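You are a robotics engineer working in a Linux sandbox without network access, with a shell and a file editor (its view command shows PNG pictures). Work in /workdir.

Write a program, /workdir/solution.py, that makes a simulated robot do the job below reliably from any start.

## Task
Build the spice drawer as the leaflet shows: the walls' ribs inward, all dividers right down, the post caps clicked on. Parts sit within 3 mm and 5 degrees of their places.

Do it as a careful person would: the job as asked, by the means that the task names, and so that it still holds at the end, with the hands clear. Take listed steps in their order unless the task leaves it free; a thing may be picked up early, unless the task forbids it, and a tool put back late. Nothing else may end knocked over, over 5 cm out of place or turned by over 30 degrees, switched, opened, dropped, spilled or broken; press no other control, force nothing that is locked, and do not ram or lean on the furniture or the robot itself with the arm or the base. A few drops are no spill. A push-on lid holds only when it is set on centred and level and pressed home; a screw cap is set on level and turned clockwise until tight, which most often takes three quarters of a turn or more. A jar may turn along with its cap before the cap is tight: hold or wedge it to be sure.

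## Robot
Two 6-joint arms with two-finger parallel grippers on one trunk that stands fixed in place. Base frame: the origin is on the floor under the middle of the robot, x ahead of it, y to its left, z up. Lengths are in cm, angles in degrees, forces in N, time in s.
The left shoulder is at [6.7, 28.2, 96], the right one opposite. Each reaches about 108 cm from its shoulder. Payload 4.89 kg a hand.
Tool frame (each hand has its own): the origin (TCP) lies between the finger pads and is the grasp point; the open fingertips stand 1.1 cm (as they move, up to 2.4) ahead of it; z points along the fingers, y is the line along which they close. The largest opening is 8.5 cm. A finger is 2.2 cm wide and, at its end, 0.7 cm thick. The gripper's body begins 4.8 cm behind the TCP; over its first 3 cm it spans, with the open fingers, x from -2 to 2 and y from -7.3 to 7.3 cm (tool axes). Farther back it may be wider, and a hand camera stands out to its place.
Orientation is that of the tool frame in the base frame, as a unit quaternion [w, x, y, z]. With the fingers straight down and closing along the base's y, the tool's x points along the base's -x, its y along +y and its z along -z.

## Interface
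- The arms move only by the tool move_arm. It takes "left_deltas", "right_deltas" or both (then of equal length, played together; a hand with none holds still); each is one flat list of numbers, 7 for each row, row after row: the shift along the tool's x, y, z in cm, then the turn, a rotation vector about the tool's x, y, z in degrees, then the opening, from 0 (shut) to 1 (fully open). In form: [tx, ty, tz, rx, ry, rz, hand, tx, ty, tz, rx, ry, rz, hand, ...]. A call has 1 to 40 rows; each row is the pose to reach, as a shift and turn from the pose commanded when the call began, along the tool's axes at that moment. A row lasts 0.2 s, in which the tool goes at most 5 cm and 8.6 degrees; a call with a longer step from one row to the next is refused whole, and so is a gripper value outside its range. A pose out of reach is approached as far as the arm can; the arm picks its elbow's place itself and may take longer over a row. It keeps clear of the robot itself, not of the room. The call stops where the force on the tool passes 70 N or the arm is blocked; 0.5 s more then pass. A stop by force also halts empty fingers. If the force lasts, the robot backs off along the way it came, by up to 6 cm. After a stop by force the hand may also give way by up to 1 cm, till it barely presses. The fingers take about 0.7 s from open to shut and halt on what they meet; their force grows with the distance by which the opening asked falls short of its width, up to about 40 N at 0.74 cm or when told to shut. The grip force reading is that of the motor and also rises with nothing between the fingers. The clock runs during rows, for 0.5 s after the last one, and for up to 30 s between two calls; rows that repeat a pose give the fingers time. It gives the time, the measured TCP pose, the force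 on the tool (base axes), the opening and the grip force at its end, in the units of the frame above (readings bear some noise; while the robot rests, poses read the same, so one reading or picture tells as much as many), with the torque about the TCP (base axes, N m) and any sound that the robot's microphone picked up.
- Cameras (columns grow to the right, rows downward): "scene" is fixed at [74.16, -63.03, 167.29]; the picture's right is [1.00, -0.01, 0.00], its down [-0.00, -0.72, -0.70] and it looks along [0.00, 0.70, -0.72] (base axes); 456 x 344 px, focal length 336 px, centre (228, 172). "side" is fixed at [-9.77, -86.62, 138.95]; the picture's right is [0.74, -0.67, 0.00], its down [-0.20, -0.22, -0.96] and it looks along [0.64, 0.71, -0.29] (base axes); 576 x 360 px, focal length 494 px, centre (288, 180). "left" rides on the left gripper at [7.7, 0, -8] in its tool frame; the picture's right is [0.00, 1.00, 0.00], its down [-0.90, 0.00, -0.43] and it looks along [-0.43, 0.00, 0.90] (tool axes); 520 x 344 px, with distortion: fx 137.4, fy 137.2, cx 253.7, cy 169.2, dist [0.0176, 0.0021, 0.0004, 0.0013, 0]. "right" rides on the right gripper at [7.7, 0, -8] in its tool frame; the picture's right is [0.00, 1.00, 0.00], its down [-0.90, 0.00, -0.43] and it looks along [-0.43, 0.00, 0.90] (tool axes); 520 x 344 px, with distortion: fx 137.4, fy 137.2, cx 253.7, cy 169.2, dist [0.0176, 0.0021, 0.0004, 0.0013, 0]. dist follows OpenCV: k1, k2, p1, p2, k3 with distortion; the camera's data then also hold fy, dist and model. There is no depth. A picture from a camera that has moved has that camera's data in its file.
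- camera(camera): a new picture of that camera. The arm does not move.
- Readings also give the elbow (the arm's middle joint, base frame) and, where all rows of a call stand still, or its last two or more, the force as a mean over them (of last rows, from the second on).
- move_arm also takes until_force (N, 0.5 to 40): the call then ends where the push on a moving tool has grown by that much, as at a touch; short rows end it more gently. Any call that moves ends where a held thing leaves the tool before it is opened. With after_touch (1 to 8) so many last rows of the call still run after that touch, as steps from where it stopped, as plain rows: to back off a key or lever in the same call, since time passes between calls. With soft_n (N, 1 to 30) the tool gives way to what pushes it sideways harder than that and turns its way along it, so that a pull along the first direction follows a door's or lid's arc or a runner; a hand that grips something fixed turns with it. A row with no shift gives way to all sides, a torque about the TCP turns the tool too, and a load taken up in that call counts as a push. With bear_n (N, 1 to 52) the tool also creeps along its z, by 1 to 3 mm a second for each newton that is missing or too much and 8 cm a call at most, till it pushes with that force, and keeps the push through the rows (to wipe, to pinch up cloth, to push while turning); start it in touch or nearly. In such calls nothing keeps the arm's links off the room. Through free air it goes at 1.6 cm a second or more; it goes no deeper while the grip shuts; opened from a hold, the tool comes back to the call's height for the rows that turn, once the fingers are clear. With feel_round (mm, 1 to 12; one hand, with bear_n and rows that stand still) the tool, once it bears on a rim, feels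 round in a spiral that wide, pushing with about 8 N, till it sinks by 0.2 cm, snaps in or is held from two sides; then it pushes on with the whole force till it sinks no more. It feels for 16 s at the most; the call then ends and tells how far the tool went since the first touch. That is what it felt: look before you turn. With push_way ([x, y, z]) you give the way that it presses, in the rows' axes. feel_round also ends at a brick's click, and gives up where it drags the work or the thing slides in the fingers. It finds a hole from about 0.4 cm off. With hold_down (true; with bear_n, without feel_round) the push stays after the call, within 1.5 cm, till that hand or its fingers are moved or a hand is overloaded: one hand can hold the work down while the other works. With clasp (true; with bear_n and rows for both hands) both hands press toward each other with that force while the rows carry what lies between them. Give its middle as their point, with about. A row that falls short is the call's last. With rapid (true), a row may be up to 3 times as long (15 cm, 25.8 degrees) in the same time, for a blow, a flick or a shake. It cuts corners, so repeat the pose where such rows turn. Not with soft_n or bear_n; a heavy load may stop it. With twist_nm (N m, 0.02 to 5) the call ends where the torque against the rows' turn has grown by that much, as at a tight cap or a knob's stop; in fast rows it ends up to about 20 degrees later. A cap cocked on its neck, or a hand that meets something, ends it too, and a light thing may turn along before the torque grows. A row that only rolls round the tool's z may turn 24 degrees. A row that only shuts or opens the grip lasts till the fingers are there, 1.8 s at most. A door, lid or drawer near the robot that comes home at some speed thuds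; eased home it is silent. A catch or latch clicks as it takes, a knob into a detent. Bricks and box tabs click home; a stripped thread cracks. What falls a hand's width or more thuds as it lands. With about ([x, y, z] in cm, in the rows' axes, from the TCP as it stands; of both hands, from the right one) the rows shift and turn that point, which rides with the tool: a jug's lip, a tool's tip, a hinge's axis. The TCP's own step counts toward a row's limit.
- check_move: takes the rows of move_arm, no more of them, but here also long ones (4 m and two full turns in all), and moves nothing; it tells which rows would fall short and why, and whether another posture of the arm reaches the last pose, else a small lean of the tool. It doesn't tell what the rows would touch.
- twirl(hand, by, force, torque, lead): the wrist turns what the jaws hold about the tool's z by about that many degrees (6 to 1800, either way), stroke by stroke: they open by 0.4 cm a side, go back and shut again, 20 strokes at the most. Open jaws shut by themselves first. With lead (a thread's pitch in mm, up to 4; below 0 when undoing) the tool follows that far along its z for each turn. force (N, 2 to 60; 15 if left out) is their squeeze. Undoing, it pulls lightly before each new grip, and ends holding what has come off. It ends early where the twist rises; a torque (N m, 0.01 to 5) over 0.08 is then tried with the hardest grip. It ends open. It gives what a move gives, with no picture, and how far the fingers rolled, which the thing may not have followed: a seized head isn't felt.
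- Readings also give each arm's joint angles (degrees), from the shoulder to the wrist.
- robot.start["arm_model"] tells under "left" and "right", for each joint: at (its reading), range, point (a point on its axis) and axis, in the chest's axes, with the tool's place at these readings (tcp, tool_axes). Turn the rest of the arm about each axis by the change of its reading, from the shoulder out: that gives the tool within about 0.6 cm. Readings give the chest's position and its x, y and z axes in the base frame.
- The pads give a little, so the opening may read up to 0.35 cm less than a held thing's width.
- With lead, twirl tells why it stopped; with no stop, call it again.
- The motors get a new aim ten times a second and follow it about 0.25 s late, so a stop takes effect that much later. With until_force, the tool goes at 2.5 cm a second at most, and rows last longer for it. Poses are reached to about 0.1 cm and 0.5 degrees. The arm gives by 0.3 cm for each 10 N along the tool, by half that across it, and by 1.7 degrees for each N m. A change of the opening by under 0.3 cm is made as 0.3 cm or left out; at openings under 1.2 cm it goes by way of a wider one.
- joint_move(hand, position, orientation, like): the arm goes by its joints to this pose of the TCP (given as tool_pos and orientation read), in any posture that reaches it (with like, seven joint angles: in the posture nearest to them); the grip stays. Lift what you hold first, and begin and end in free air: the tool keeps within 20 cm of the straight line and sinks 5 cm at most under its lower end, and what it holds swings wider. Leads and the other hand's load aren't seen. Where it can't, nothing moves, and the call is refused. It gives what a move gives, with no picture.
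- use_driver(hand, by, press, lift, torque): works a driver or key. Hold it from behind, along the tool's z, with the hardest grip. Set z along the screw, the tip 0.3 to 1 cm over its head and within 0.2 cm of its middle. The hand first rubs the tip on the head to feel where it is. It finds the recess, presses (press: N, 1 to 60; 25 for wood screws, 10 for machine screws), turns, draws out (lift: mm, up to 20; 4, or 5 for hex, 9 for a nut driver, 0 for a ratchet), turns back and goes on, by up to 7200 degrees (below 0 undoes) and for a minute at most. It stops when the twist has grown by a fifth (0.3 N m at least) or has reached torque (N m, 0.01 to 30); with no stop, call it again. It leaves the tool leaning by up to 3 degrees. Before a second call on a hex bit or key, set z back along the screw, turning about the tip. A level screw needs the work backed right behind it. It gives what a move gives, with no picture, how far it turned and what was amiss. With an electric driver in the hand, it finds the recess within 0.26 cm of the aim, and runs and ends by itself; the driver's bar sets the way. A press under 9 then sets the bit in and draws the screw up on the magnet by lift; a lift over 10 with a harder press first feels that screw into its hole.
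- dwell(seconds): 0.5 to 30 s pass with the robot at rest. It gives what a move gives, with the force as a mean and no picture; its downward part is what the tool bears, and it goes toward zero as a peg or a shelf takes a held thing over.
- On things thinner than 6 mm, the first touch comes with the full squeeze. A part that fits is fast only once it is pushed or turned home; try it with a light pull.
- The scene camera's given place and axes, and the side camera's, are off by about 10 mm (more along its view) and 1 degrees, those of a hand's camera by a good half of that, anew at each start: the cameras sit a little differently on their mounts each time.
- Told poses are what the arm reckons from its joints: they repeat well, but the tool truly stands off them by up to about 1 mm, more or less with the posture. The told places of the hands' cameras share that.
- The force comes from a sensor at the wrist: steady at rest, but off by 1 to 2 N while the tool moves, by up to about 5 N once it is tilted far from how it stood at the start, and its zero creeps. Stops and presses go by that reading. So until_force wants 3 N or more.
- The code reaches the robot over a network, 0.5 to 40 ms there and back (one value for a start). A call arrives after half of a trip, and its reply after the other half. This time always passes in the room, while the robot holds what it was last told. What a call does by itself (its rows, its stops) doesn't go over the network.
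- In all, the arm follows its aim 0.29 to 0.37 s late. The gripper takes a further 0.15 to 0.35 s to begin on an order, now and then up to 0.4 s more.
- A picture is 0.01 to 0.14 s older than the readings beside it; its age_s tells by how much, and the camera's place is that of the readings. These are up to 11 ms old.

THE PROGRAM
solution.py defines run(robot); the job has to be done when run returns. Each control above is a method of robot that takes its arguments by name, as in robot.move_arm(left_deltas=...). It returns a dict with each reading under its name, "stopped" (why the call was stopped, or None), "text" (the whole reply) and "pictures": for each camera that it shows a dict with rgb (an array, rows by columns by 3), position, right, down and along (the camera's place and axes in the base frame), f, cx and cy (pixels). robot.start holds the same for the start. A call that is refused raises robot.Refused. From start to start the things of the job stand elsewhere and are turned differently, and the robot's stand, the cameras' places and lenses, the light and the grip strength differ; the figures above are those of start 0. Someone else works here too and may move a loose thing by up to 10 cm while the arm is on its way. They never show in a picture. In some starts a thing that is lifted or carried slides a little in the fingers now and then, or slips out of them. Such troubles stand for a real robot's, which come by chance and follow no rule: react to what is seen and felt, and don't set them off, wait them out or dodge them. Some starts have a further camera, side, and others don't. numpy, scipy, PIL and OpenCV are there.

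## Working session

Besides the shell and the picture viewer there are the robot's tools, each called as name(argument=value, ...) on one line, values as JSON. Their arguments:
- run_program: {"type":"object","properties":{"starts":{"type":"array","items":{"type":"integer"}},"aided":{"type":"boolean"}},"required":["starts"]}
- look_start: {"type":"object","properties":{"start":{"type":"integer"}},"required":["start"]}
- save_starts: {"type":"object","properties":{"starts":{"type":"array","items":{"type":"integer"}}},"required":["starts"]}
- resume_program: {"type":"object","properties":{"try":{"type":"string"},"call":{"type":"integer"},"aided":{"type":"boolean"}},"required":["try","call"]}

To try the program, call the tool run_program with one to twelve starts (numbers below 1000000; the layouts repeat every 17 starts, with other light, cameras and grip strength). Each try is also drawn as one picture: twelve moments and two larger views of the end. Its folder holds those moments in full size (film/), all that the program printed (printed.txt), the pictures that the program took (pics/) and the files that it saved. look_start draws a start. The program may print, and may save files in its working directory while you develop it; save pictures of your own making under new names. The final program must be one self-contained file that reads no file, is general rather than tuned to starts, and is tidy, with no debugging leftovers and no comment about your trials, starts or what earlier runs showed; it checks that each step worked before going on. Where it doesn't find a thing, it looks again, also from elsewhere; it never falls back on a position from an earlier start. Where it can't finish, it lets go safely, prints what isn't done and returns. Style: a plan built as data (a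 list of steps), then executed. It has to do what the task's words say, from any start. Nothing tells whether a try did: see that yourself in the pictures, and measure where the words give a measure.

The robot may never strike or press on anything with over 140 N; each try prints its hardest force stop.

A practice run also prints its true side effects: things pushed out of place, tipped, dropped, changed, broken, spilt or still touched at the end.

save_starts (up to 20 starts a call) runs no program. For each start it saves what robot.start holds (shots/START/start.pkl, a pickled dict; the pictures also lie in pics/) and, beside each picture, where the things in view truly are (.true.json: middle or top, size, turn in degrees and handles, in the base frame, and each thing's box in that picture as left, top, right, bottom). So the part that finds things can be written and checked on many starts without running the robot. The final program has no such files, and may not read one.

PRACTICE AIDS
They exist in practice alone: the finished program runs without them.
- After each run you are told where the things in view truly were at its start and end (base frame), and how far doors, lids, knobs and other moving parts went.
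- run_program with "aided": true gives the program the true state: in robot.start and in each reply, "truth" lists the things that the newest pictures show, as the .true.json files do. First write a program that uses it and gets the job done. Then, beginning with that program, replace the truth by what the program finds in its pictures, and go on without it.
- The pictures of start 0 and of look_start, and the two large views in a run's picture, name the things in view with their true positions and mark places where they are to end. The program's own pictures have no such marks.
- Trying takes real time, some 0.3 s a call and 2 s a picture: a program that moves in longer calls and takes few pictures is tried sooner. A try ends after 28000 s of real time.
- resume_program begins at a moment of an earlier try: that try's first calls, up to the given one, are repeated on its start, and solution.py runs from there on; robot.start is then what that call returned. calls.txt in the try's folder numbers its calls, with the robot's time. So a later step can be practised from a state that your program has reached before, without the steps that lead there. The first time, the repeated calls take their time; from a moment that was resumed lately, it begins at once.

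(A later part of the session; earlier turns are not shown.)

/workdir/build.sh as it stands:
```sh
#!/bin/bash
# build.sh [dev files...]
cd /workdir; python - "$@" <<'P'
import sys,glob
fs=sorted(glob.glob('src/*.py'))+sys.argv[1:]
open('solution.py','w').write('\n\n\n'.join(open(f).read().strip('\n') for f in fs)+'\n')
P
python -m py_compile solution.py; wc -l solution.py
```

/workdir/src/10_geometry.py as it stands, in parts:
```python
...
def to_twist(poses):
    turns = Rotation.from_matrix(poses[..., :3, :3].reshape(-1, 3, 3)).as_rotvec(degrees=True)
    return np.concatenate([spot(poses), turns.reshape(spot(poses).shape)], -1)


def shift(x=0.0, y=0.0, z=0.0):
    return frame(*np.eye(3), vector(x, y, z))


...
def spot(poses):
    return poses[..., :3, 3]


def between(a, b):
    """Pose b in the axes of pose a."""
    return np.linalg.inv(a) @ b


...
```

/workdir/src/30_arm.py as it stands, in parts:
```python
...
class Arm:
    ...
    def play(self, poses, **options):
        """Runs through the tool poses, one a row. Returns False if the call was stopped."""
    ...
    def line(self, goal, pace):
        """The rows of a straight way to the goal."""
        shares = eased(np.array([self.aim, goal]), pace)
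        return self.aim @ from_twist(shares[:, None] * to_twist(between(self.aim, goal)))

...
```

View /workdir/v/a.png

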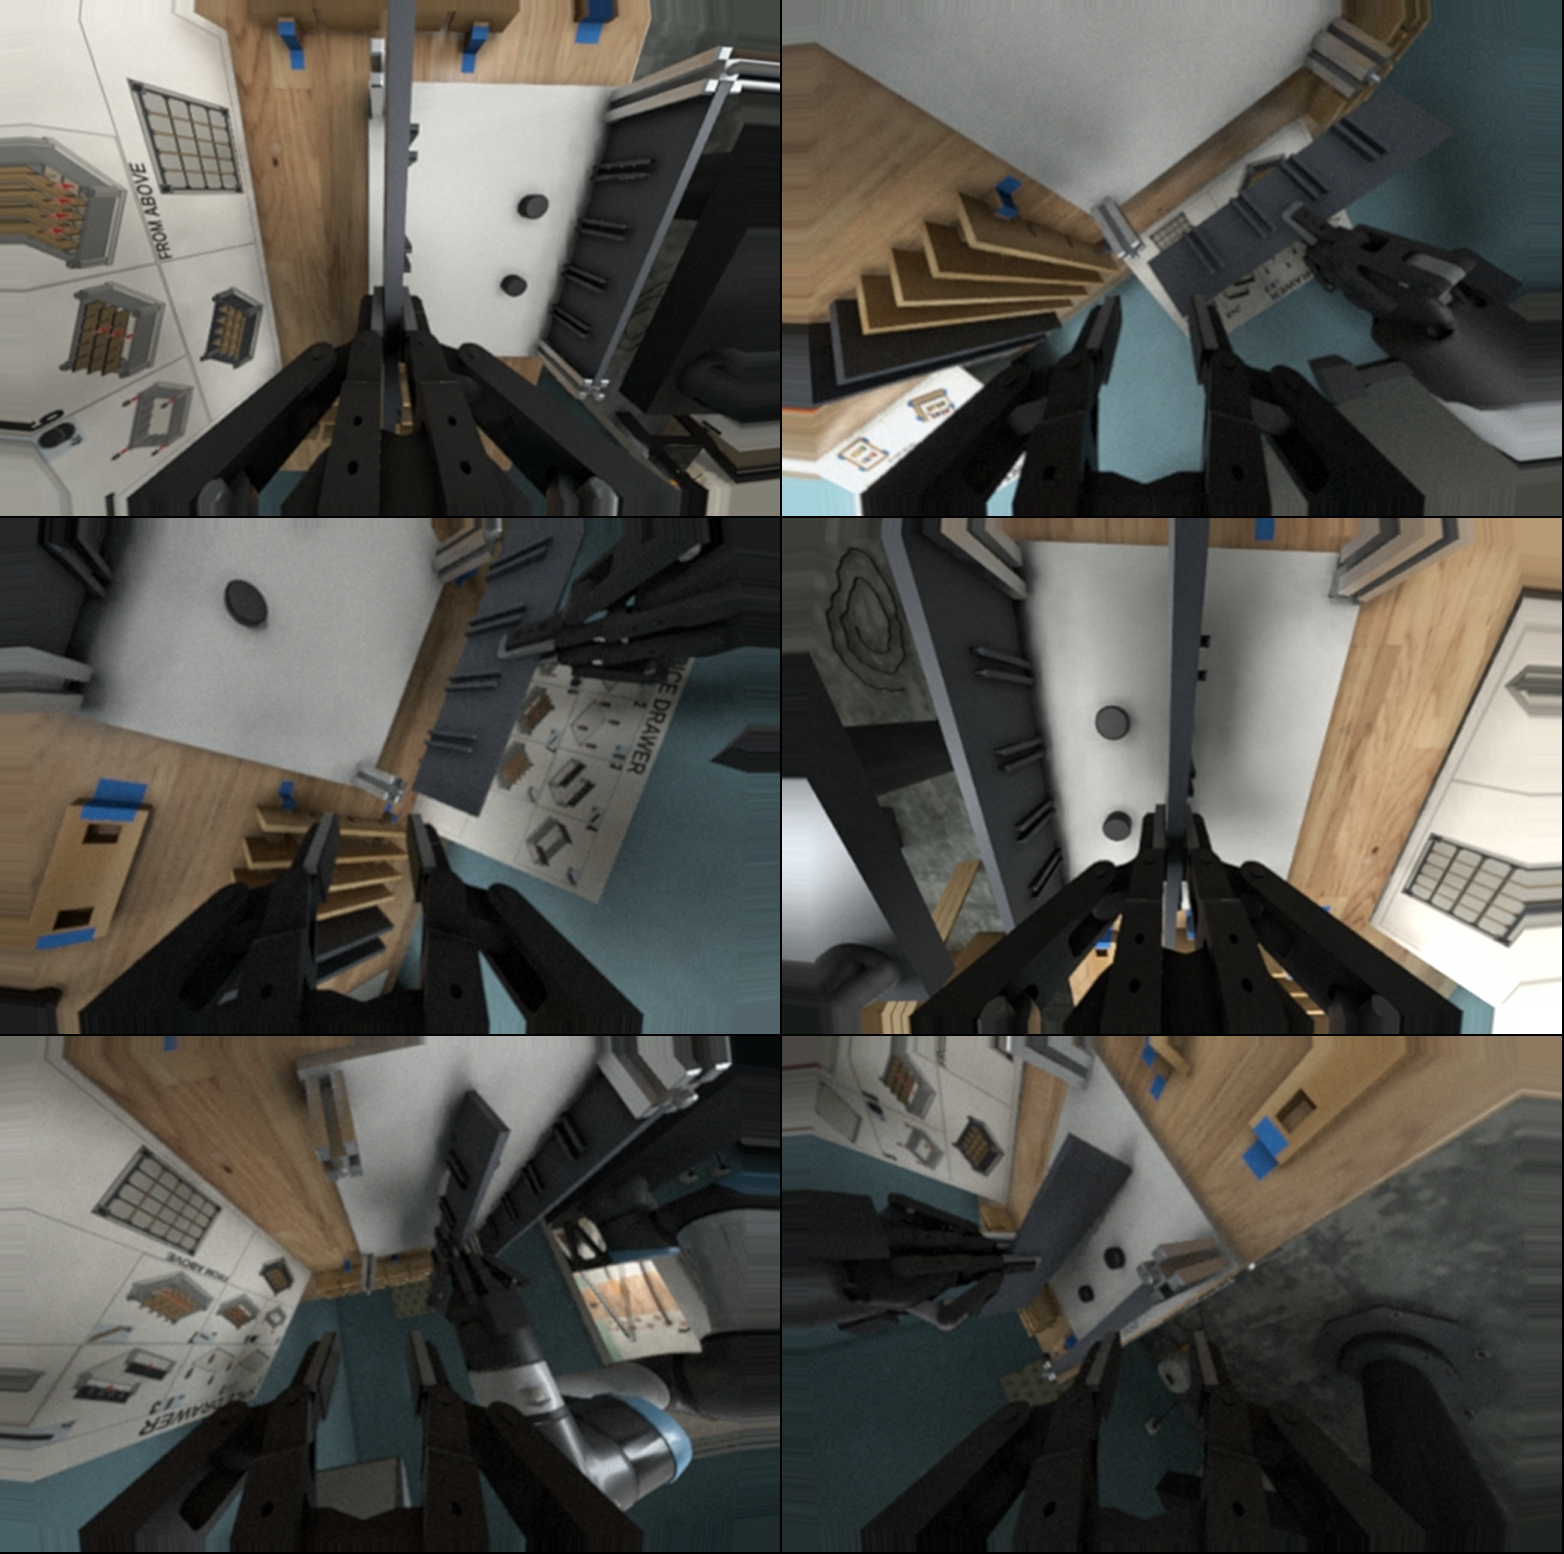

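```bash
cd /workdir; show(){ awk -v a=$2 -v b=$3 '{split($0,x," c"); n=x[2]+0; if (n>=a && n<=b) print}' runs/012_start$1/log.txt | grep -v -E "stock \[|scheme|fetch" | cut -c1-170; echo ----; }; show 7 208 300; show 7 366 440; show 9 368 545 | head -90
```

```text
[ 417.4 c209]    locate [ 0.02  0.06 -0.07  0.82 -0.04  0.  ] q 0.47 [112.41 203.  ]
[ 423.0 c212]    gap 0.81 51.3 F [-0.6, 0.3, 0.6]
[ 425.3 c213]    STOP stopped in row 6 (left hand): the held thing left the tool; the commanded pose is now the measured one
[ 425.3 c213]    !! Lost a long wall slipped out of the left hand
[ 425.3 c213] free_hands
[ 497.3 c259] take_stock <20>
[ 497.3 c259] install long wall [0]
[ 497.3 c259]    -> left x0.0 z4.1 t-8 rest None
[ 512.9 c263]   locate [-0.01 -0.01 -0.07  0.21 -0.1   0.07] q 0.50 [122.83 205.  ]
[ 512.9 c263]    -> left x0.0 z4.1 t-8 rest None
[ 512.9 c263]   take left long wall@[89.28 43.79 91.5 ] 228 [v,v]
[ 524.0 c266]    locate [-0.   -0.    0.01 -0.12 -0.01  0.02] q 0.49 [ 56.61 119.  ]
[ 529.7 c269]    gap 0.81 50.1 F [-0.6, 0.3, 0.1]
[ 531.8 c270]  insert left [-12.   0.   0.]
[ 531.8 c270]   hover left [-12.   0.   0.]
[ 545.7 c276]    measure 3 part [-0.06 -0.05 -0.08  0.09  0.21  0.09] base [ 0.02 -0.01  0.09] q 0.57 0.48 rel [-12.1    0.01   8.96]
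[ 555.4 c280]  press 8 sank 0.00
[ 555.4 c280]  let_go left
[ 566.2 c287]  measure 3 part [-0.23 -0.01  0.12 -0.38  2.11 -0.05] base [-0.02  0.02 -0.06] q 0.62 0.48 rel [-12.     0.2    0.08]
[ 566.2 c287]  astray long wall@[70.29  8.17 92.71] [-12.   0.   0.]
[ 566.2 c287]   astray [0.21 0.61]
[ 566.2 c287]  tamp long wall@[70.29  8.17 92.71] [-12.   0.   0.]
[ 568.7 c288]   gap 0.0 39.5 F [0.6, 0.9, 0.2]
[ 580.2 c291]   feel 4 left 0.41 F [-0.2, 0.6, 1.0] T [-0.08, -0.04, 0.01] miss [-0.    0.01  0.41]
[ 583.3 c293]   press 20 sank 0.02
[ 585.1 c294]   gap 0.0 39.0 F [-0.4, 0.2, -0.8]
[ 590.0 c296]   feel 4 left 0.40 F [-1.0, 0.2, 0.6] T [-0.03, -0.05, 0.0] miss [ 0.03 -0.01  0.4 ]
[ 593.1 c298]   press 20 sank 0.03
[ 594.9 c299]   tamp height -0.13
[ 594.9 c299] slide 10
----
[ 751.8 c367]    gap 0.81 50.9 F [-0.6, -0.4, 0.7]
[ 753.9 c368]  insert right [  0. -15.   0.]
[ 753.9 c368]   hover right [  0. -15.   0.]
[ 755.5 c369]    STOP stopped in row 4 (right hand): the held thing left the tool; the commanded pose is now the measured one
[ 755.5 c369]    !! Lost a short wall slipped out of the right hand
[ 755.5 c369] free_hands
[ 828.6 c413] take_stock <19>
[ 828.6 c413] install short wall [0,1]
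[ 828.6 c413]    -> right x2.9 z4.1 t0 rest None
[ 840.5 c417]   locate [ 0.06 -0.03 -0.06 -0.19  0.08  0.1 ] q 0.59 [135.16 183.  ]
[ 840.5 c417]    -> right x2.9 z4.1 t0 rest None
[ 840.5 c417]   take right short wall@[ 89.17 -27.94  91.49] 214 [v,v]
[ 846.8 c420]    locate [-0.    0.01 -0.    0.05 -0.01 -0.  ] q 0.55 [ 49.89 114.  ]
[ 852.6 c423]    gap 0.81 50.7 F [-0.4, 0.4, 0.2]
[ 854.6 c424]  insert right [  0. -15.   0.]
[ 854.6 c424]   hover right [  0. -15.   0.]
[ 870.4 c430]    measure 3 part [-0.16 -0.09  0.01 -0.45 -0.01  0.02] base [-0.03  0.01 -0.06] q 0.47 0.47 rel [ -0.04 -15.06   9.06]
[ 880.2 c434]  press 8 sank 0.00
[ 880.2 c434]  let_go right
----
[ 794.2 c371]   locate [-0.03  0.07 -0.05  1.1  -0.04 -0.15] q 0.53 [ 89.67 166.  ]
[ 794.2 c371]    -> right x2.9 z4.1 t0 rest None
[ 794.2 c371]   take right short wall@[ 84.39 -36.65  91.48] 214 [v,v]
[ 798.3 c373]    STOP stopped in row 3 (right hand): the held thing left the tool; the commanded pose is now the measured one
[ 798.3 c373]    !! Trouble the right arm was held up
[ 798.3 c373] free_hands
[ 870.8 c419] take_stock <20>
[ 870.8 c419] install short wall [0,1]
[ 870.8 c419]    -> right x2.9 z4.1 t-8 rest None
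[ 881.1 c423]   locate [ 0.05  0.03  0.07  0.2  -0.12  0.03] q 0.56 [ 95.34 170.  ]
[ 881.1 c423]    -> right x2.9 z4.1 t0 rest None
[ 881.1 c423]   take right short wall@[ 84.31 -36.63  91.61] 214 [v,v]
[ 886.9 c426]    locate [-0.   -0.   -0.    0.01 -0.   -0.04] q 0.57 [52.69 86.  ]
[ 892.8 c429]    gap 0.79 27.3 F [0.3, 0.4, -0.3]
[ 894.9 c430]  insert right [  0. -15.   0.]
[ 894.9 c430]   hover right [  0. -15.   0.]
[ 911.7 c436]    measure 3 part [ 0.21 -0.11  0.08 -0.12 -0.17 -0.21] base [ 0.04 -0.03  0.07] q 0.52 0.55 rel [  0.21 -15.08   9.  ]
[ 917.1 c438]   feel 8 left 4.83 F [-0.3, -0.3, 0.3] T [0.06, -0.14, 0.0] miss [0.   0.04 4.83]
[ 920.3 c440]   feel 8 left 4.83 F [0.0, -0.2, -0.9] T [0.05, -0.07, -0.01] miss [-0.01 -0.03  4.83]
[ 923.5 c442]   feel 8 left 4.82 F [-0.2, -0.4, -0.4] T [0.03, -0.1, -0.03] miss [0.02 0.05 4.82]
[ 926.7 c444]   feel 8 left 4.83 F [0.1, -0.2, -1.5] T [0.07, -0.04, -0.03] miss [ 0.02 -0.04  4.83]
[ 929.9 c446]   feel 8 left 4.83 F [0.3, -0.6, -0.1] T [0.08, -0.1, -0.03] miss [0.04 0.03 4.83]
[ 933.1 c448]   feel 8 left 4.81 F [-0.1, -0.5, 0.0] T [0.02, -0.13, -0.05] miss [-0.02  0.01  4.81]
[ 936.3 c450]   feel 8 left 4.81 F [-0.3, -0.5, -0.9] T [0.06, -0.13, -0.02] miss [0.03 0.   4.81]
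[ 939.4 c451]   hover right [  0. -15.   0.]
[ 948.7 c457]    measure 3 part [-0.01 -0.08 -0.37 -0.59 -0.54  0.85] base [ 0.02  0.04 -0.01] q 0.15 0.55 rel [ -0.04 -15.09   8.6 ]
[ 954.6 c459]   feel 8 left 4.98 F [0.6, -1.1, 0.2] T [0.1, -0.19, -0.04] miss [0.05 0.02 4.98]
[ 957.8 c461]   feel 8 left 4.94 F [0.9, -0.6, 0.3] T [0.12, 0.16, -0.01] miss [0.04 0.02 4.94]
[ 961.1 c463]   feel 8 left 4.95 F [0.9, -0.7, 0.2] T [0.11, 0.22, -0.02] miss [0.04 0.01 4.95]
[ 964.3 c465]   feel 8 left 4.97 F [0.3, -0.7, 0.2] T [0.08, 0.0, -0.02] miss [0.05 0.01 4.97]
[ 967.5 c467]   feel 8 left 4.93 F [0.7, -0.8, 0.1] T [0.1, -0.08, -0.02] miss [ 0.03 -0.01  4.93]
[ 970.8 c469]   feel 8 left 4.96 F [1.1, -0.3, -1.3] T [0.06, -0.03, -0.02] miss [0.01 0.03 4.96]
[ 974.0 c471]   feel 8 left 4.91 F [1.3, -0.3, -0.6] T [0.03, -0.07, 0.0] miss [0.05 0.03 4.91]
[ 977.1 c472]   hover right [  0. -15.   0.]
[ 986.1 c478]    measure 3 part [ 0.32  0.01  0.07  0.96 -1.93 -0.11] base [-0.01  0.03 -0.08] q 0.15 0.55 rel [  0.36 -14.93   9.09]
[ 986.1 c478]    !! Lost a short wall is not where it was gripped
[ 986.1 c478] free_hands
[ 990.6 c479]  put_aside right
[ 994.1 c480]   leave right [0. 0. 0.]
[ 994.1 c480]    hover right [0. 0. 0.]
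[1010.3 c487]     measure 3 part [ 0.58  0.16 -0.66  0.32 -2.68 -0.85] base [-0.01  0.08  0.01] q 0.50 0.49 rel [ 0.17 -0.68  1.81]
[1014.5 c489]    let_go right
[1088.2 c534] take_stock <19>
[1088.2 c534] install short wall [0,1]
[1088.2 c534]    -> right x2.9 z4.1 t0 rest None
[1096.8 c538]   locate [ 0.06 -0.01  0.04  0.1   0.12  0.  ] q 0.54 [ 98.02 170.  ]
[1096.8 c538]    -> right x2.9 z4.1 t0 rest None
[1096.8 c538]   take right short wall@[ 85.87 -33.    91.58] 214 [v,v]
[1103.7 c541]    locate [ 0.    0.    0.01 -0.11 -0.01 -0.  ] q 0.54 [46.95 86.  ]
[1109.3 c544]    gap 0.79 27.7 F [0.9, -0.3, -0.1]
[1111.4 c545]  insert right [  0. -15.   0.]
[1111.4 c545]   hover right [  0. -15.   0.]
----
```

```bash
cd /workdir; for s in 0 1 2 7 9 12 13 14; do awk '/ insert /{if(k!="")print k,n; n=0} / take /{split($0,a," take "); split(a[2],b,"@"); kk=b[1]; sub(/^(left|right) /,"",kk); gsub(" ","_",kk)} / insert /{k=kk} /feel 8 left/{split($0,a,"left "); if(a[2]+0>0.65)n++} END{print k,n}' runs/012_start$s/log.txt; done | sort | uniq -c; grep -n -A12 "install long wall \[0\]" runs/012_start13/log.txt | cut -c1-150; grep -A14 "install cross" runs/012_start13/log.txt | cut -c1-150; sed -n 368,375p runs/012_start9/calls.txt
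```

```text
     28 cap 0
      1 cap 16
      5 cap 21
      2 cap 3
      1 cap 5
      1 cap 6
     25 cross_divider 0
     18 long_divider 0
     14 long_wall 0
      1 long_wall 10
      1 long_wall 15
      1 long_wall 7
     30 post 0
      1 post 2
      1 post 3
     16 short_wall 0
      1 short_wall 14
      1 short_wall 2
117:[ 490.0 c224] install long wall [0]
118-[ 490.0 c224]  fetch long wall@[84.38 48.79 91.59] [-12.   0.   0.]
119-[ 490.0 c224]   scheme long wall@[84.38 48.79 91.59] [-12.   0.   0.]
120-[ 490.0 c224]    -> left x0.0 z4.1 t-0 rest None
121-[ 497.8 c228]   locate [ 0.04 -0.01 -0.01 -0.1  -0.18 -0.01] q 0.54 [111.65 212.  ]
122-[ 497.8 c228]   scheme long wall@[84.42 48.78 91.58] [-12.   0.   0.]
123-[ 497.8 c228]    -> left x0.0 z4.1 t-0 rest None
124-[ 497.8 c228]   take left long wall@[84.42 48.78 91.58] 45 [v,v]
125-[ 503.4 c231]    locate [ 0.   -0.02  0.01 -0.26 -0.03  0.03] q 0.55 [ 62.73 114.  ]
126-[ 509.2 c234]    gap 0.79 51.1 F [-0.6, -0.6, 2.4]
127-[ 511.3 c235]  insert left [-12.   0.   0.]
128-[ 511.3 c235]   hover left [-12.   0.   0.]
129-[ 531.5 c242]    measure 3 part [-0.17 -0.04  0.11 -1.32  0.71  0.11] base [-0.08 -0.03 -0.2 ] q 0.44 0.40 rel [-11.97   0.21   9.17]
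[1199.7 c549] install cross divider [0,1,2,3]
[1199.7 c549]  fetch cross divider@[ 84.42 -12.1   91.6 ] [ 0.   -8.76  0.  ]
[1199.7 c549]   scheme cross divider@[ 84.42 -12.1   91.6 ] [ 0.   -8.76  0.  ]
[1199.7 c549]    -> right x2.9 z2.1 t-0 rest None
[1208.8 c553]   locate [ 0.01 -0.01  0.03  0.34  0.27  0.05] q 0.51 [33.86 65.  ]
[1208.8 c553]   scheme cross divider@[ 84.43 -12.1   91.63] [ 0.   -8.76  0.  ]
[1208.8 c553]    -> right x-2.9 z2.1 t-0 rest None
[1208.8 c553]   take right cross divider@[ 84.43 -12.1   91.63] 32 [v,v]
[1214.8 c556]    locate [-0.02  0.01 -0.02 -0.3  -0.03 -0.02] q 0.50 [17.47 36.  ]
[1220.4 c559]    gap 0.61 49.8 F [-1.3, 0.6, 0.5]
[1222.4 c560]  insert right [ 0.   -8.76  0.  ]
[1222.4 c560]   hover right [ 0.   -8.76  0.  ]
[1234.0 c566]    measure 3 part [ 0.08 -0.1  -0.04 -0.99  0.37 -0.23] base [0.1  0.06 0.12] q 0.63 0.49 rel [-0.02 -8.87  8.02]
[1241.3 c568]   feel 8 left 0.45 F [-1.9, -0.3, 1.2] T [0.04, -0.39, 0.0] miss [-0.03  0.02  0.45]
[1243.8 c570]  press 8 sank -0.00
368 790.0 s move_arm
369 790.0 s camera
370 794.2 s move_arm
371 794.2 s camera
372 797.0 s move_arm
373 798.3 s move_arm
374 801.8 s move_arm
375 805.1 s move_arm
```

```bash
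cd /workdir; for s in 0 1 7 9 12 13 14; do echo "== $s"; awk '/ take /{t=$0} /measure 3/{m=$0} /feel 8 left/{split($0,a,"left "); if(a[2]+0>0.65 && t!~/cap/){ if(m!="")print t "\n" m; m=""; print}}' runs/012_start$s/log.txt | cut -c1-165 | awk '/feel/{n++; if(n>3)next} !/feel/{n=0} {print}'; done | grep -v "^\[ 5[2-4].*c2[56]" | head -60
```

```text
== 0
[ 490.1 c239]   take left long wall@[84.21 40.08 91.54] 46 [v,v]
[ 518.0 c252]    measure 3 part [ 0.16  0.06 -0.02 -0.34 -0.04 -0.15] base [-0.02 -0.03 -0.16] q 0.43 0.42 rel [11.99  0.14  8.93]
[ 693.8 c342]   take left long wall@[71.87  7.93 92.53] 224 [v,v]
[ 724.3 c355]    measure 3 part [ 0.    0.07 -0.13  0.37  0.03 -0.17] base [-0.02 -0.08 -0.31] q 0.39 0.35 rel [11.98  0.22  8.9 ]
[ 730.0 c357]   feel 8 left 3.50 F [-0.6, 0.6, 1.3] T [-0.39, -0.05, 0.04] miss [0.03 0.11 3.5 ]
[ 733.2 c359]   feel 8 left 3.49 F [-0.4, 0.6, 0.7] T [-0.37, 0.0, 0.01] miss [0.06 0.1  3.49]
[ 736.4 c361]   feel 8 left 3.51 F [-0.4, 1.0, 0.6] T [-0.4, 0.0, 0.0] miss [-0.06  0.07  3.51]
[ 693.8 c342]   take left long wall@[71.87  7.93 92.53] 224 [v,v]
[ 765.0 c377]    measure 3 part [-0.17 -0.02  0.6   0.67  3.16  0.4 ] base [ 0.   -0.01  0.01] q 0.19 0.35 rel [12.03 -0.15  9.59]
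[ 771.9 c379]   feel 8 left 4.09 F [-0.1, 1.3, 0.9] T [-0.36, 0.0, 0.03] miss [0.06 0.04 4.09]
[ 775.1 c381]   feel 8 left 4.12 F [-0.4, 0.8, 0.7] T [-0.39, -0.07, 0.08] miss [0.08 0.03 4.12]
[ 778.3 c383]   feel 8 left 4.10 F [0.4, 0.5, 0.8] T [-0.32, 0.06, 0.04] miss [0.07 0.01 4.1 ]
[ 693.8 c342]   take left long wall@[71.87  7.93 92.53] 224 [v,v]
[ 831.7 c412]    measure 3 part [ 0.04  0.05 -0.05  0.21  0.11  0.22] base [-0.06  0.05  0.23] q 0.42 0.37 rel [12.   -0.07  9.01]
[ 838.5 c414]   feel 8 left 1.56 F [-0.1, -1.2, -1.3] T [-0.16, 0.03, 0.02] miss [-0.   -0.1   1.56]
[ 929.0 c457]   take right short wall@[ 84.11 -28.04  91.52] 211 [v,v]
[ 957.7 c470]    measure 3 part [ 0.09  0.11  0.03  0.24 -0.4  -0.52] base [ 0.05 -0.03 -0.27] q 0.50 0.33 rel [-0.27 14.97  9.08]
[ 965.0 c472]   feel 8 left 0.91 F [0.8, 0.3, 0.7] T [0.0, 0.28, -0.07] miss [-0.03 -0.1   0.9 ]
[ 968.4 c474]   feel 8 left 0.75 F [0.7, -0.3, -0.4] T [0.03, 0.27, -0.03] miss [-0.02 -0.05  0.74]
== 1
[ 211.2 c100]   take left post@[69.86 31.31 92.2 ] 25 [v,v]
[ 236.9 c113]    measure 3 part [ 0.09  0.05 -0.06 -0.19  0.34 -0.62] base [ 0.03 -0.    0.04] q 0.53 0.82 rel [-11.85  15.05   5.36]
[ 241.0 c115]   feel 8 left 3.04 F [0.6, -0.3, 1.3] T [-0.06, 0.0, 0.0] miss [ 0.09 -0.02  3.04]
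[ 244.9 c117]   feel 8 left 1.34 F [0.3, -0.6, -0.6] T [0.06, 0.03, 0.0] miss [ 0.05 -0.04  1.34]
[ 248.1 c119]   feel 8 left 1.32 F [0.5, 0.1, -1.2] T [-0.05, 0.04, -0.01] miss [0.04 0.03 1.32]
[ 746.5 c351]   take right long wall@[78.52 -1.14 92.63] 42 [v,v]
[ 771.4 c364]    measure 3 part [-0.08 -0.07 -0.08 -0.98  0.06  0.2 ] base [-0.09  0.09  0.28] q 0.54 0.47 rel [12.24 -0.2   8.9 ]
[ 777.2 c366]   feel 8 left 3.59 F [0.7, -0.3, 1.7] T [0.17, 0.0, 0.03] miss [ 0.01 -0.06  3.59]
[ 780.4 c368]   feel 8 left 3.61 F [1.1, 0.0, 0.5] T [0.27, -0.03, 0.07] miss [ 0.06 -0.08  3.61]
[ 783.5 c370]   feel 8 left 3.60 F [-0.2, 0.0, 0.4] T [0.06, -0.02, 0.0] miss [-0.01 -0.05  3.6 ]
[ 746.5 c351]   take right long wall@[78.52 -1.14 92.63] 42 [v,v]
[ 805.3 c385]    measure 3 part [ 0.47 -0.05  0.21 -0.17 -0.11  0.08] base [ 0.02 -0.02 -0.11] q 0.21 0.48 rel [12.03  0.51  9.23]
[ 811.6 c387]   feel 8 left 3.73 F [-0.2, 1.0, 1.3] T [0.01, 0.0, 0.0] miss [0.03 0.03 3.73]
[ 814.7 c389]   feel 8 left 3.77 F [0.2, 0.6, 1.6] T [0.13, 0.03, 0.03] miss [0.07 0.01 3.77]
[ 819.2 c391]   feel 8 left 0.78 F [1.1, 0.8, -1.2] T [-0.06, -0.1, 0.04] miss [-0.01  0.1   0.77]
== 7
== 9
[ 881.1 c423]   take right short wall@[ 84.31 -36.63  91.61] 214 [v,v]
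[ 911.7 c436]    measure 3 part [ 0.21 -0.11  0.08 -0.12 -0.17 -0.21] base [ 0.04 -0.03  0.07] q 0.52 0.55 rel [  0.21 -15.08   9.  ]
[ 917.1 c438]   feel 8 left 4.83 F [-0.3, -0.3, 0.3] T [0.06, -0.14, 0.0] miss [0.   0.04 4.83]
[ 920.3 c440]   feel 8 left 4.83 F [0.0, -0.2, -0.9] T [0.05, -0.07, -0.01] miss [-0.01 -0.03  4.83]
[ 923.5 c442]   feel 8 left 4.82 F [-0.2, -0.4, -0.4] T [0.03, -0.1, -0.03] miss [0.02 0.05 4.82]
[ 881.1 c423]   take right short wall@[ 84.31 -36.63  91.61] 214 [v,v]
[ 948.7 c457]    measure 3 part [-0.01 -0.08 -0.37 -0.59 -0.54  0.85] base [ 0.02  0.04 -0.01] q 0.15 0.55 rel [ -0.04 -15.09   8.6 ]
[ 954.6 c459]   feel 8 left 4.98 F [0.6, -1.1, 0.2] T [0.1, -0.19, -0.04] miss [0.05 0.02 4.98]
[ 957.8 c461]   feel 8 left 4.94 F [0.9, -0.6, 0.3] T [0.12, 0.16, -0.01] miss [0.04 0.02 4.94]
[ 961.1 c463]   feel 8 left 4.95 F [0.9, -0.7, 0.2] T [0.11, 0.22, -0.02] miss [0.04 0.01 4.95]
== 12
== 13
[ 428.9 c196]   take left post@[77.32  9.42 94.  ] 142 [v,v]
[ 462.9 c209]    measure 3 part [ 0.16 -0.01 -0.05  0.17 -0.3  -0.88] base [0.09 0.02 0.25] q 0.41 0.54 rel [ 12.01 -15.12   2.55]
[ 466.7 c211]   feel 8 left 1.25 F [0.6, 0.5, 1.0] T [-0.16, 0.41, -0.13] miss [-0.01  0.01  1.25]
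[ 469.9 c213]   feel 8 left 1.30 F [1.6, -0.5, 2.9] T [-0.1, 0.32, -0.09] miss [-0.02  0.03  1.3 ]
== 14
```

```bash
cd /workdir; cat > dev/x_exp.py <<'E'
np.set_printoptions(precision=3, suppress=True, linewidth=200)
def run(robot):
    a = Arm(robot, 'left'); a.opening = 0
    home = shift(-0.03, -0.21, -9.17) @ a.aim
    def still(goal, tag, n=3):
        a.play(np.array([*a.line(goal, 0.1), *[goal] * n]))
        print(tag, a.reply['left_wrist_force'], a.reply['left_ft_torque'], (spot(a.pose) - spot(goal)).round(2), to_twist(between(goal, a.pose))[3:].round(2))
    still(shift(0, 0, 8.5) @ home, 'free'); print(a.reply['text']); print([k for k in a.reply])
    for k in range(3): still(shift(0, 0, 8.5) @ home, 'free')
    for z in (7.4, 7.0, 6.6, 6.2, 7.4): still(shift(0, 0, z) @ home, f'aligned {z}')
    for z in (7.4, 7.1, 6.9, 6.7, 6.5, 6.3, 7.4): still(shift(0, 0.45, z) @ home, f'off {z}')
    for z in (7.4, 6.5, 5.5, 4.5, 3, 1): still(shift(0, 0, z) @ home, f'aligned {z}')
E
./build.sh dev/x_exp.py
```

```text
1491 solution.py
```

resume_program(try="012_start13", call=242)

```text
start 13: the program ran to its end; ended at 577 s after 22 calls; force stops 0; side effects: spice long wall is still touched; picture: runs/013_start13/film.png
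truly, at the start (base frame, cm): corner post middle [71.3, 36.3, 92.4], turned -91.0 degrees; corner post middle [63.8, -11.5, 95.9], turned -90.0 degrees; corner post middle [63.8, 44.0, 95.9], turned -90.0 degrees; corner post middle [64.5, -22.0, 95.5], turned 73.0 degrees; long wall middle [84.3, 45.7, 95.1], turned 0.0 degrees; short wall middle [84.3, -23.3, 95.1], turned -180.0 degrees; long wall middle [84.3, 49.3, 95.1], turned 0.0 degrees; short wall middle [84.3, -26.9, 95.1], turned -180.0 degrees; long divider middle [84.3, 34.5, 94.1], turned 0.0 degrees; long divider middle [84.5, 38.1, 94.1], turned 0.0 degrees; long divider middle [84.3, 41.7, 94.1], turned 0.0 degrees; cross divider middle [84.3, -8.5, 94.1], turned 0.0 degrees; cross divider middle [84.3, -12.1, 94.1], turned 0.0 degrees; cross divider middle [84.3, -15.7, 94.1], turned 0.0 degrees; cross divider middle [84.3, -19.3, 94.1], turned 0.0 degrees; post cap middle [77.1, 54.6, 91.6], turned 111.0 degrees
truly, at the end (base frame, cm): corner post middle [89.3, -2.0, 95.9], turned -89.0 degrees; corner post middle [65.3, 28.0, 96.0], turned -89.0 degrees; corner post middle [89.3, 28.0, 95.9], turned 90.0 degrees; corner post middle [65.4, -2.1, 96.0], turned 0.0 degrees; long wall middle [84.3, 45.7, 95.1], turned 0.0 degrees; short wall middle [84.3, -23.3, 95.1], turned -180.0 degrees; long wall middle [65.8, 12.8, 97.1], turned -90.0 degrees; short wall middle [84.3, -26.9, 95.1], turned -180.0 degrees; long divider middle [84.3, 34.5, 94.1], turned 0.0 degrees; long divider middle [84.5, 38.1, 94.1], turned 0.0 degrees; long divider middle [84.3, 41.7, 94.1], turned 0.0 degrees; cross divider middle [84.3, -8.5, 94.1], turned 0.0 degrees; cross divider middle [84.3, -12.1, 94.1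], turned 0.0 degrees; cross divider middle [84.3, -15.7, 94.1], turned 0.0 degrees; cross divider middle [84.3, -19.3, 94.1], turned 0.0 degrees; post cap middle [77.1, 54.6, 91.6], turned 111.0 degrees
force: 0.1
right_joint angles: [5.7, 24.0, 0.0, 69.8, 114.8, 52.8, -9.0]
right_elbow: [23.11, -39.6, 134.8]
left joints allow a turn about the tool's z of: [100.0, -250.0]
chest position: [-0.0, 0.01, 95.99]
chest axes: [[1.0, 0.0, 0.0], [0.0, 1.0, 0.0], [0.0, 0.0, 1.0]]
['stopped', 'text', 'clock', 'left_tool_pos', 'left_orientation', 'left_wrist_force', 'left_mean force', 'left_ft_torque', 'left_finger_gap', 'left_finger_force', 'left_joint angles', 'left_elbow', 'right_tool_pos', 'right_orientation', 'right_wrist_force', 'right_mean force', 'right_ft_torque', 'right_finger_gap', 'right_finger_force', 'right_joint angles', 'right_elbow', "left joints allow a turn about the tool's z of", 'chest position', 'chest axes', 'pictures']
free [-0.4, -0.3, -0.6] [0.05, -0.05, 0.0] [-0.03 -0.01  0.01] [-0. -0.  0.]
free [-0.5, -0.5, -0.4] [0.08, -0.06, 0.0] [-0.03 -0.02  0.01] [-0. -0.  0.]
free [0.0, -0.6, -0.4] [0.09, 0.0, 0.0] [-0.02 -0.01  0.01] [-0. -0.  0.]
aligned 7.4 [-0.3, -0.3, 0.0] [0.04, -0.03, 0.01] [ 0.03 -0.03  0.01] [-0. -0.  0.]
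aligned 7.0 [-0.7, -0.5, -0.7] [0.08, -0.07, 0.01] [-0.01 -0.04  0.01] [-0. -0.  0.]
aligned 6.6 [-0.6, -0.6, -0.2] [0.12, -0.04, 0.01] [-0.01 -0.03  0.04] [-0.08  0.08 -0.  ]
aligned 6.2 [-1.1, -0.3, 0.1] [0.05, -0.1, 0.01] [ 0.01 -0.05  0.01] [-0.08  0.08 -0.  ]
aligned 7.4 [-0.6, 0.0, -1.7] [0.01, -0.06, -0.01] [-0.03 -0.04 -0.03] [-0. -0.  0.]
off 7.4 [-0.3, -0.8, -1.0] [0.1, -0.04, 0.01] [-0.05 -0.08 -0.01] [-0. -0.  0.]
off 7.1 [-0.8, -0.9, -0.1] [0.11, -0.11, 0.0] [-0.04 -0.08  0.01] [-0. -0.  0.]
off 6.9 [-0.3, -1.4, 1.2] [0.33, -0.05, 0.0] [-0.04 -0.08  0.06] [-0.08  0.4   0.08]
off 6.7 [-0.1, -1.8, 3.7] [0.59, 0.01, -0.01] [-0.06 -0.1   0.15] [-0.08  0.89 -0.  ]
off 6.5 [-0.5, -1.9, 4.4] [0.69, -0.06, -0.01] [-0.04 -0.11  0.16] [-0.16  1.13 -0.  ]
off 6.3 [-0.5, -1.8, 4.8] [0.69, -0.04, 0.0] [-0.04 -0.13  0.18] [-0.16  1.13 -0.  ]
off 7.4 [-0.7, -0.3, -1.2] [0.06, -0.08, -0.01] [-0.01 -0.03 -0.04] [-0. -0.  0.]
aligned 7.4 [-0.6, -0.3, 0.0] [0.05, -0.06, 0.0] [ 0.01 -0.04  0.02] [-0. -0.  0.]
aligned 6.5 [-0.5, -0.6, -0.3] [0.12, -0.04, 0.0] [-0.01 -0.08  0.01] [-0.08  0.08 -0.  ]
aligned 5.5 [-0.3, -0.5, -0.4] [0.1, 0.0, 0.01] [-0.03 -0.07  0.02] [-0.08  0.08 -0.  ]
aligned 4.5 [-0.3, -0.2, -0.9] [0.07, 0.02, -0.01] [-0.02 -0.07 -0.02] [-0. -0.  0.]
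aligned 3 [-0.8, -0.9, 0.1] [0.17, 0.01, 0.0] [-0.04 -0.05 -0.03] [-0. -0.  0.]
aligned 1 [-0.4, 0.0, -0.2] [0.01, 0.04, -0.04] [-0.07 -0.06 -0.01] [0.   0.   0.16]
```

```bash
cd /workdir; ls runs/012_start2/pics | grep png | sed -n 170,260p | tr '\n' ' '; cat runs/012_start2/pics/536_left.json | head -c 700; grep -E "take (left|right) cap" runs/012_start2/log.txt
```

```text
299_left.png 305_left.png 307_right.png 309_right.png 317_left.png 318_right.png 321_right.png 324_left.png 332_left.png 334_left.png 336_left.png 338_left.png 345_left.png 347_right.png 349_right.png 357_left.png 359_left.png 361_left.png 367_left.png 369_right.png 371_right.png 379_left.png 380_right.png 383_right.png 385_right.png 387_right.png 390_right.png 397_right.png 399_left.png 401_left.png 408_right.png 409_left.png 412_left.png 414_right.png 417_right.png 419_right.png 426_right.png 428_left.png 430_left.png 438_right.png 439_left.png 442_left.png 444_left.png 451_left.png 453_left.png 455_left.png 458_left.png 469_left.png 471_left.png 473_left.png 475_left.png 477_left.png 479_left.png 481_left.png 483_left.png 485_left.png 488_left.png 492_right.png 494_right.png 496_right.png 498_right.png 500_right.png 502_right.png 504_right.png 506_right.png 508_right.png 510_right.png 513_left.png 516_left.png 519_left.png 525_left.png 527_right.png 529_right.png 536_left.png 537_right.png 541_right.png 543_right.png 545_right.png 548_right.png 554_right.png 556_left.png 558_left.png 578_right.png 579_left.png 582_left.png 584_left.png 586_left.png 588_left.png 599_left.png 601_left.png 603_left.png {"position": [70.32, 17.65, 114.81], "right": [-0.0011, -0.9999, -0.0111], "down": [-0.871, -0.0046, 0.4912], "along": [-0.4913, 0.0103, -0.8709], "f": 137.4, "cx": 253.7, "cy": 169.2, "fy": 137.2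, "dist": [0.0176, 0.0021, 0.0004, 0.0013, 0], "model": "radial", "age_s": 0.072}[ 101.5 c50]   take left cap@[95.2  13.86 91.  ] 4 [v,v]
[ 193.1 c102]   take right cap@[95.2  -8.83 91.  ] 12 [v,v]
[ 250.2 c125]   take left cap@[94.13  4.22 91.  ] 12 [v,v]
[ 851.0 c408]   take left cap@[71.19 46.76 91.  ] 8 [v,v]
[ 953.5 c466]   take left cap@[67.73 37.11 91.  ] 8 [v,v]
[1014.4 c494]   take right cap@[ 70.95 -41.68  91.  ] 8 [v,v]
[1097.6 c534]   take left cap@[68.47  7.88 92.47] 7 [v,v]
[1195.9 c591]   take left cap@[82.4   8.33 92.6 ] 7 [v,v]
[1411.8 c721]   take left cap@[64.46 44.87 91.01] 7 [v,v]
[1640.4 c853]   take left cap@[64.11 44.74 91.  ] 7 [v,v]
[1865.5 c985]   take right cap@[76.36  9.1  92.57] 6 [v,v]
[2092.3 c1116]   take right cap@[79.37 -3.2  92.53] 10 [v,v]
```

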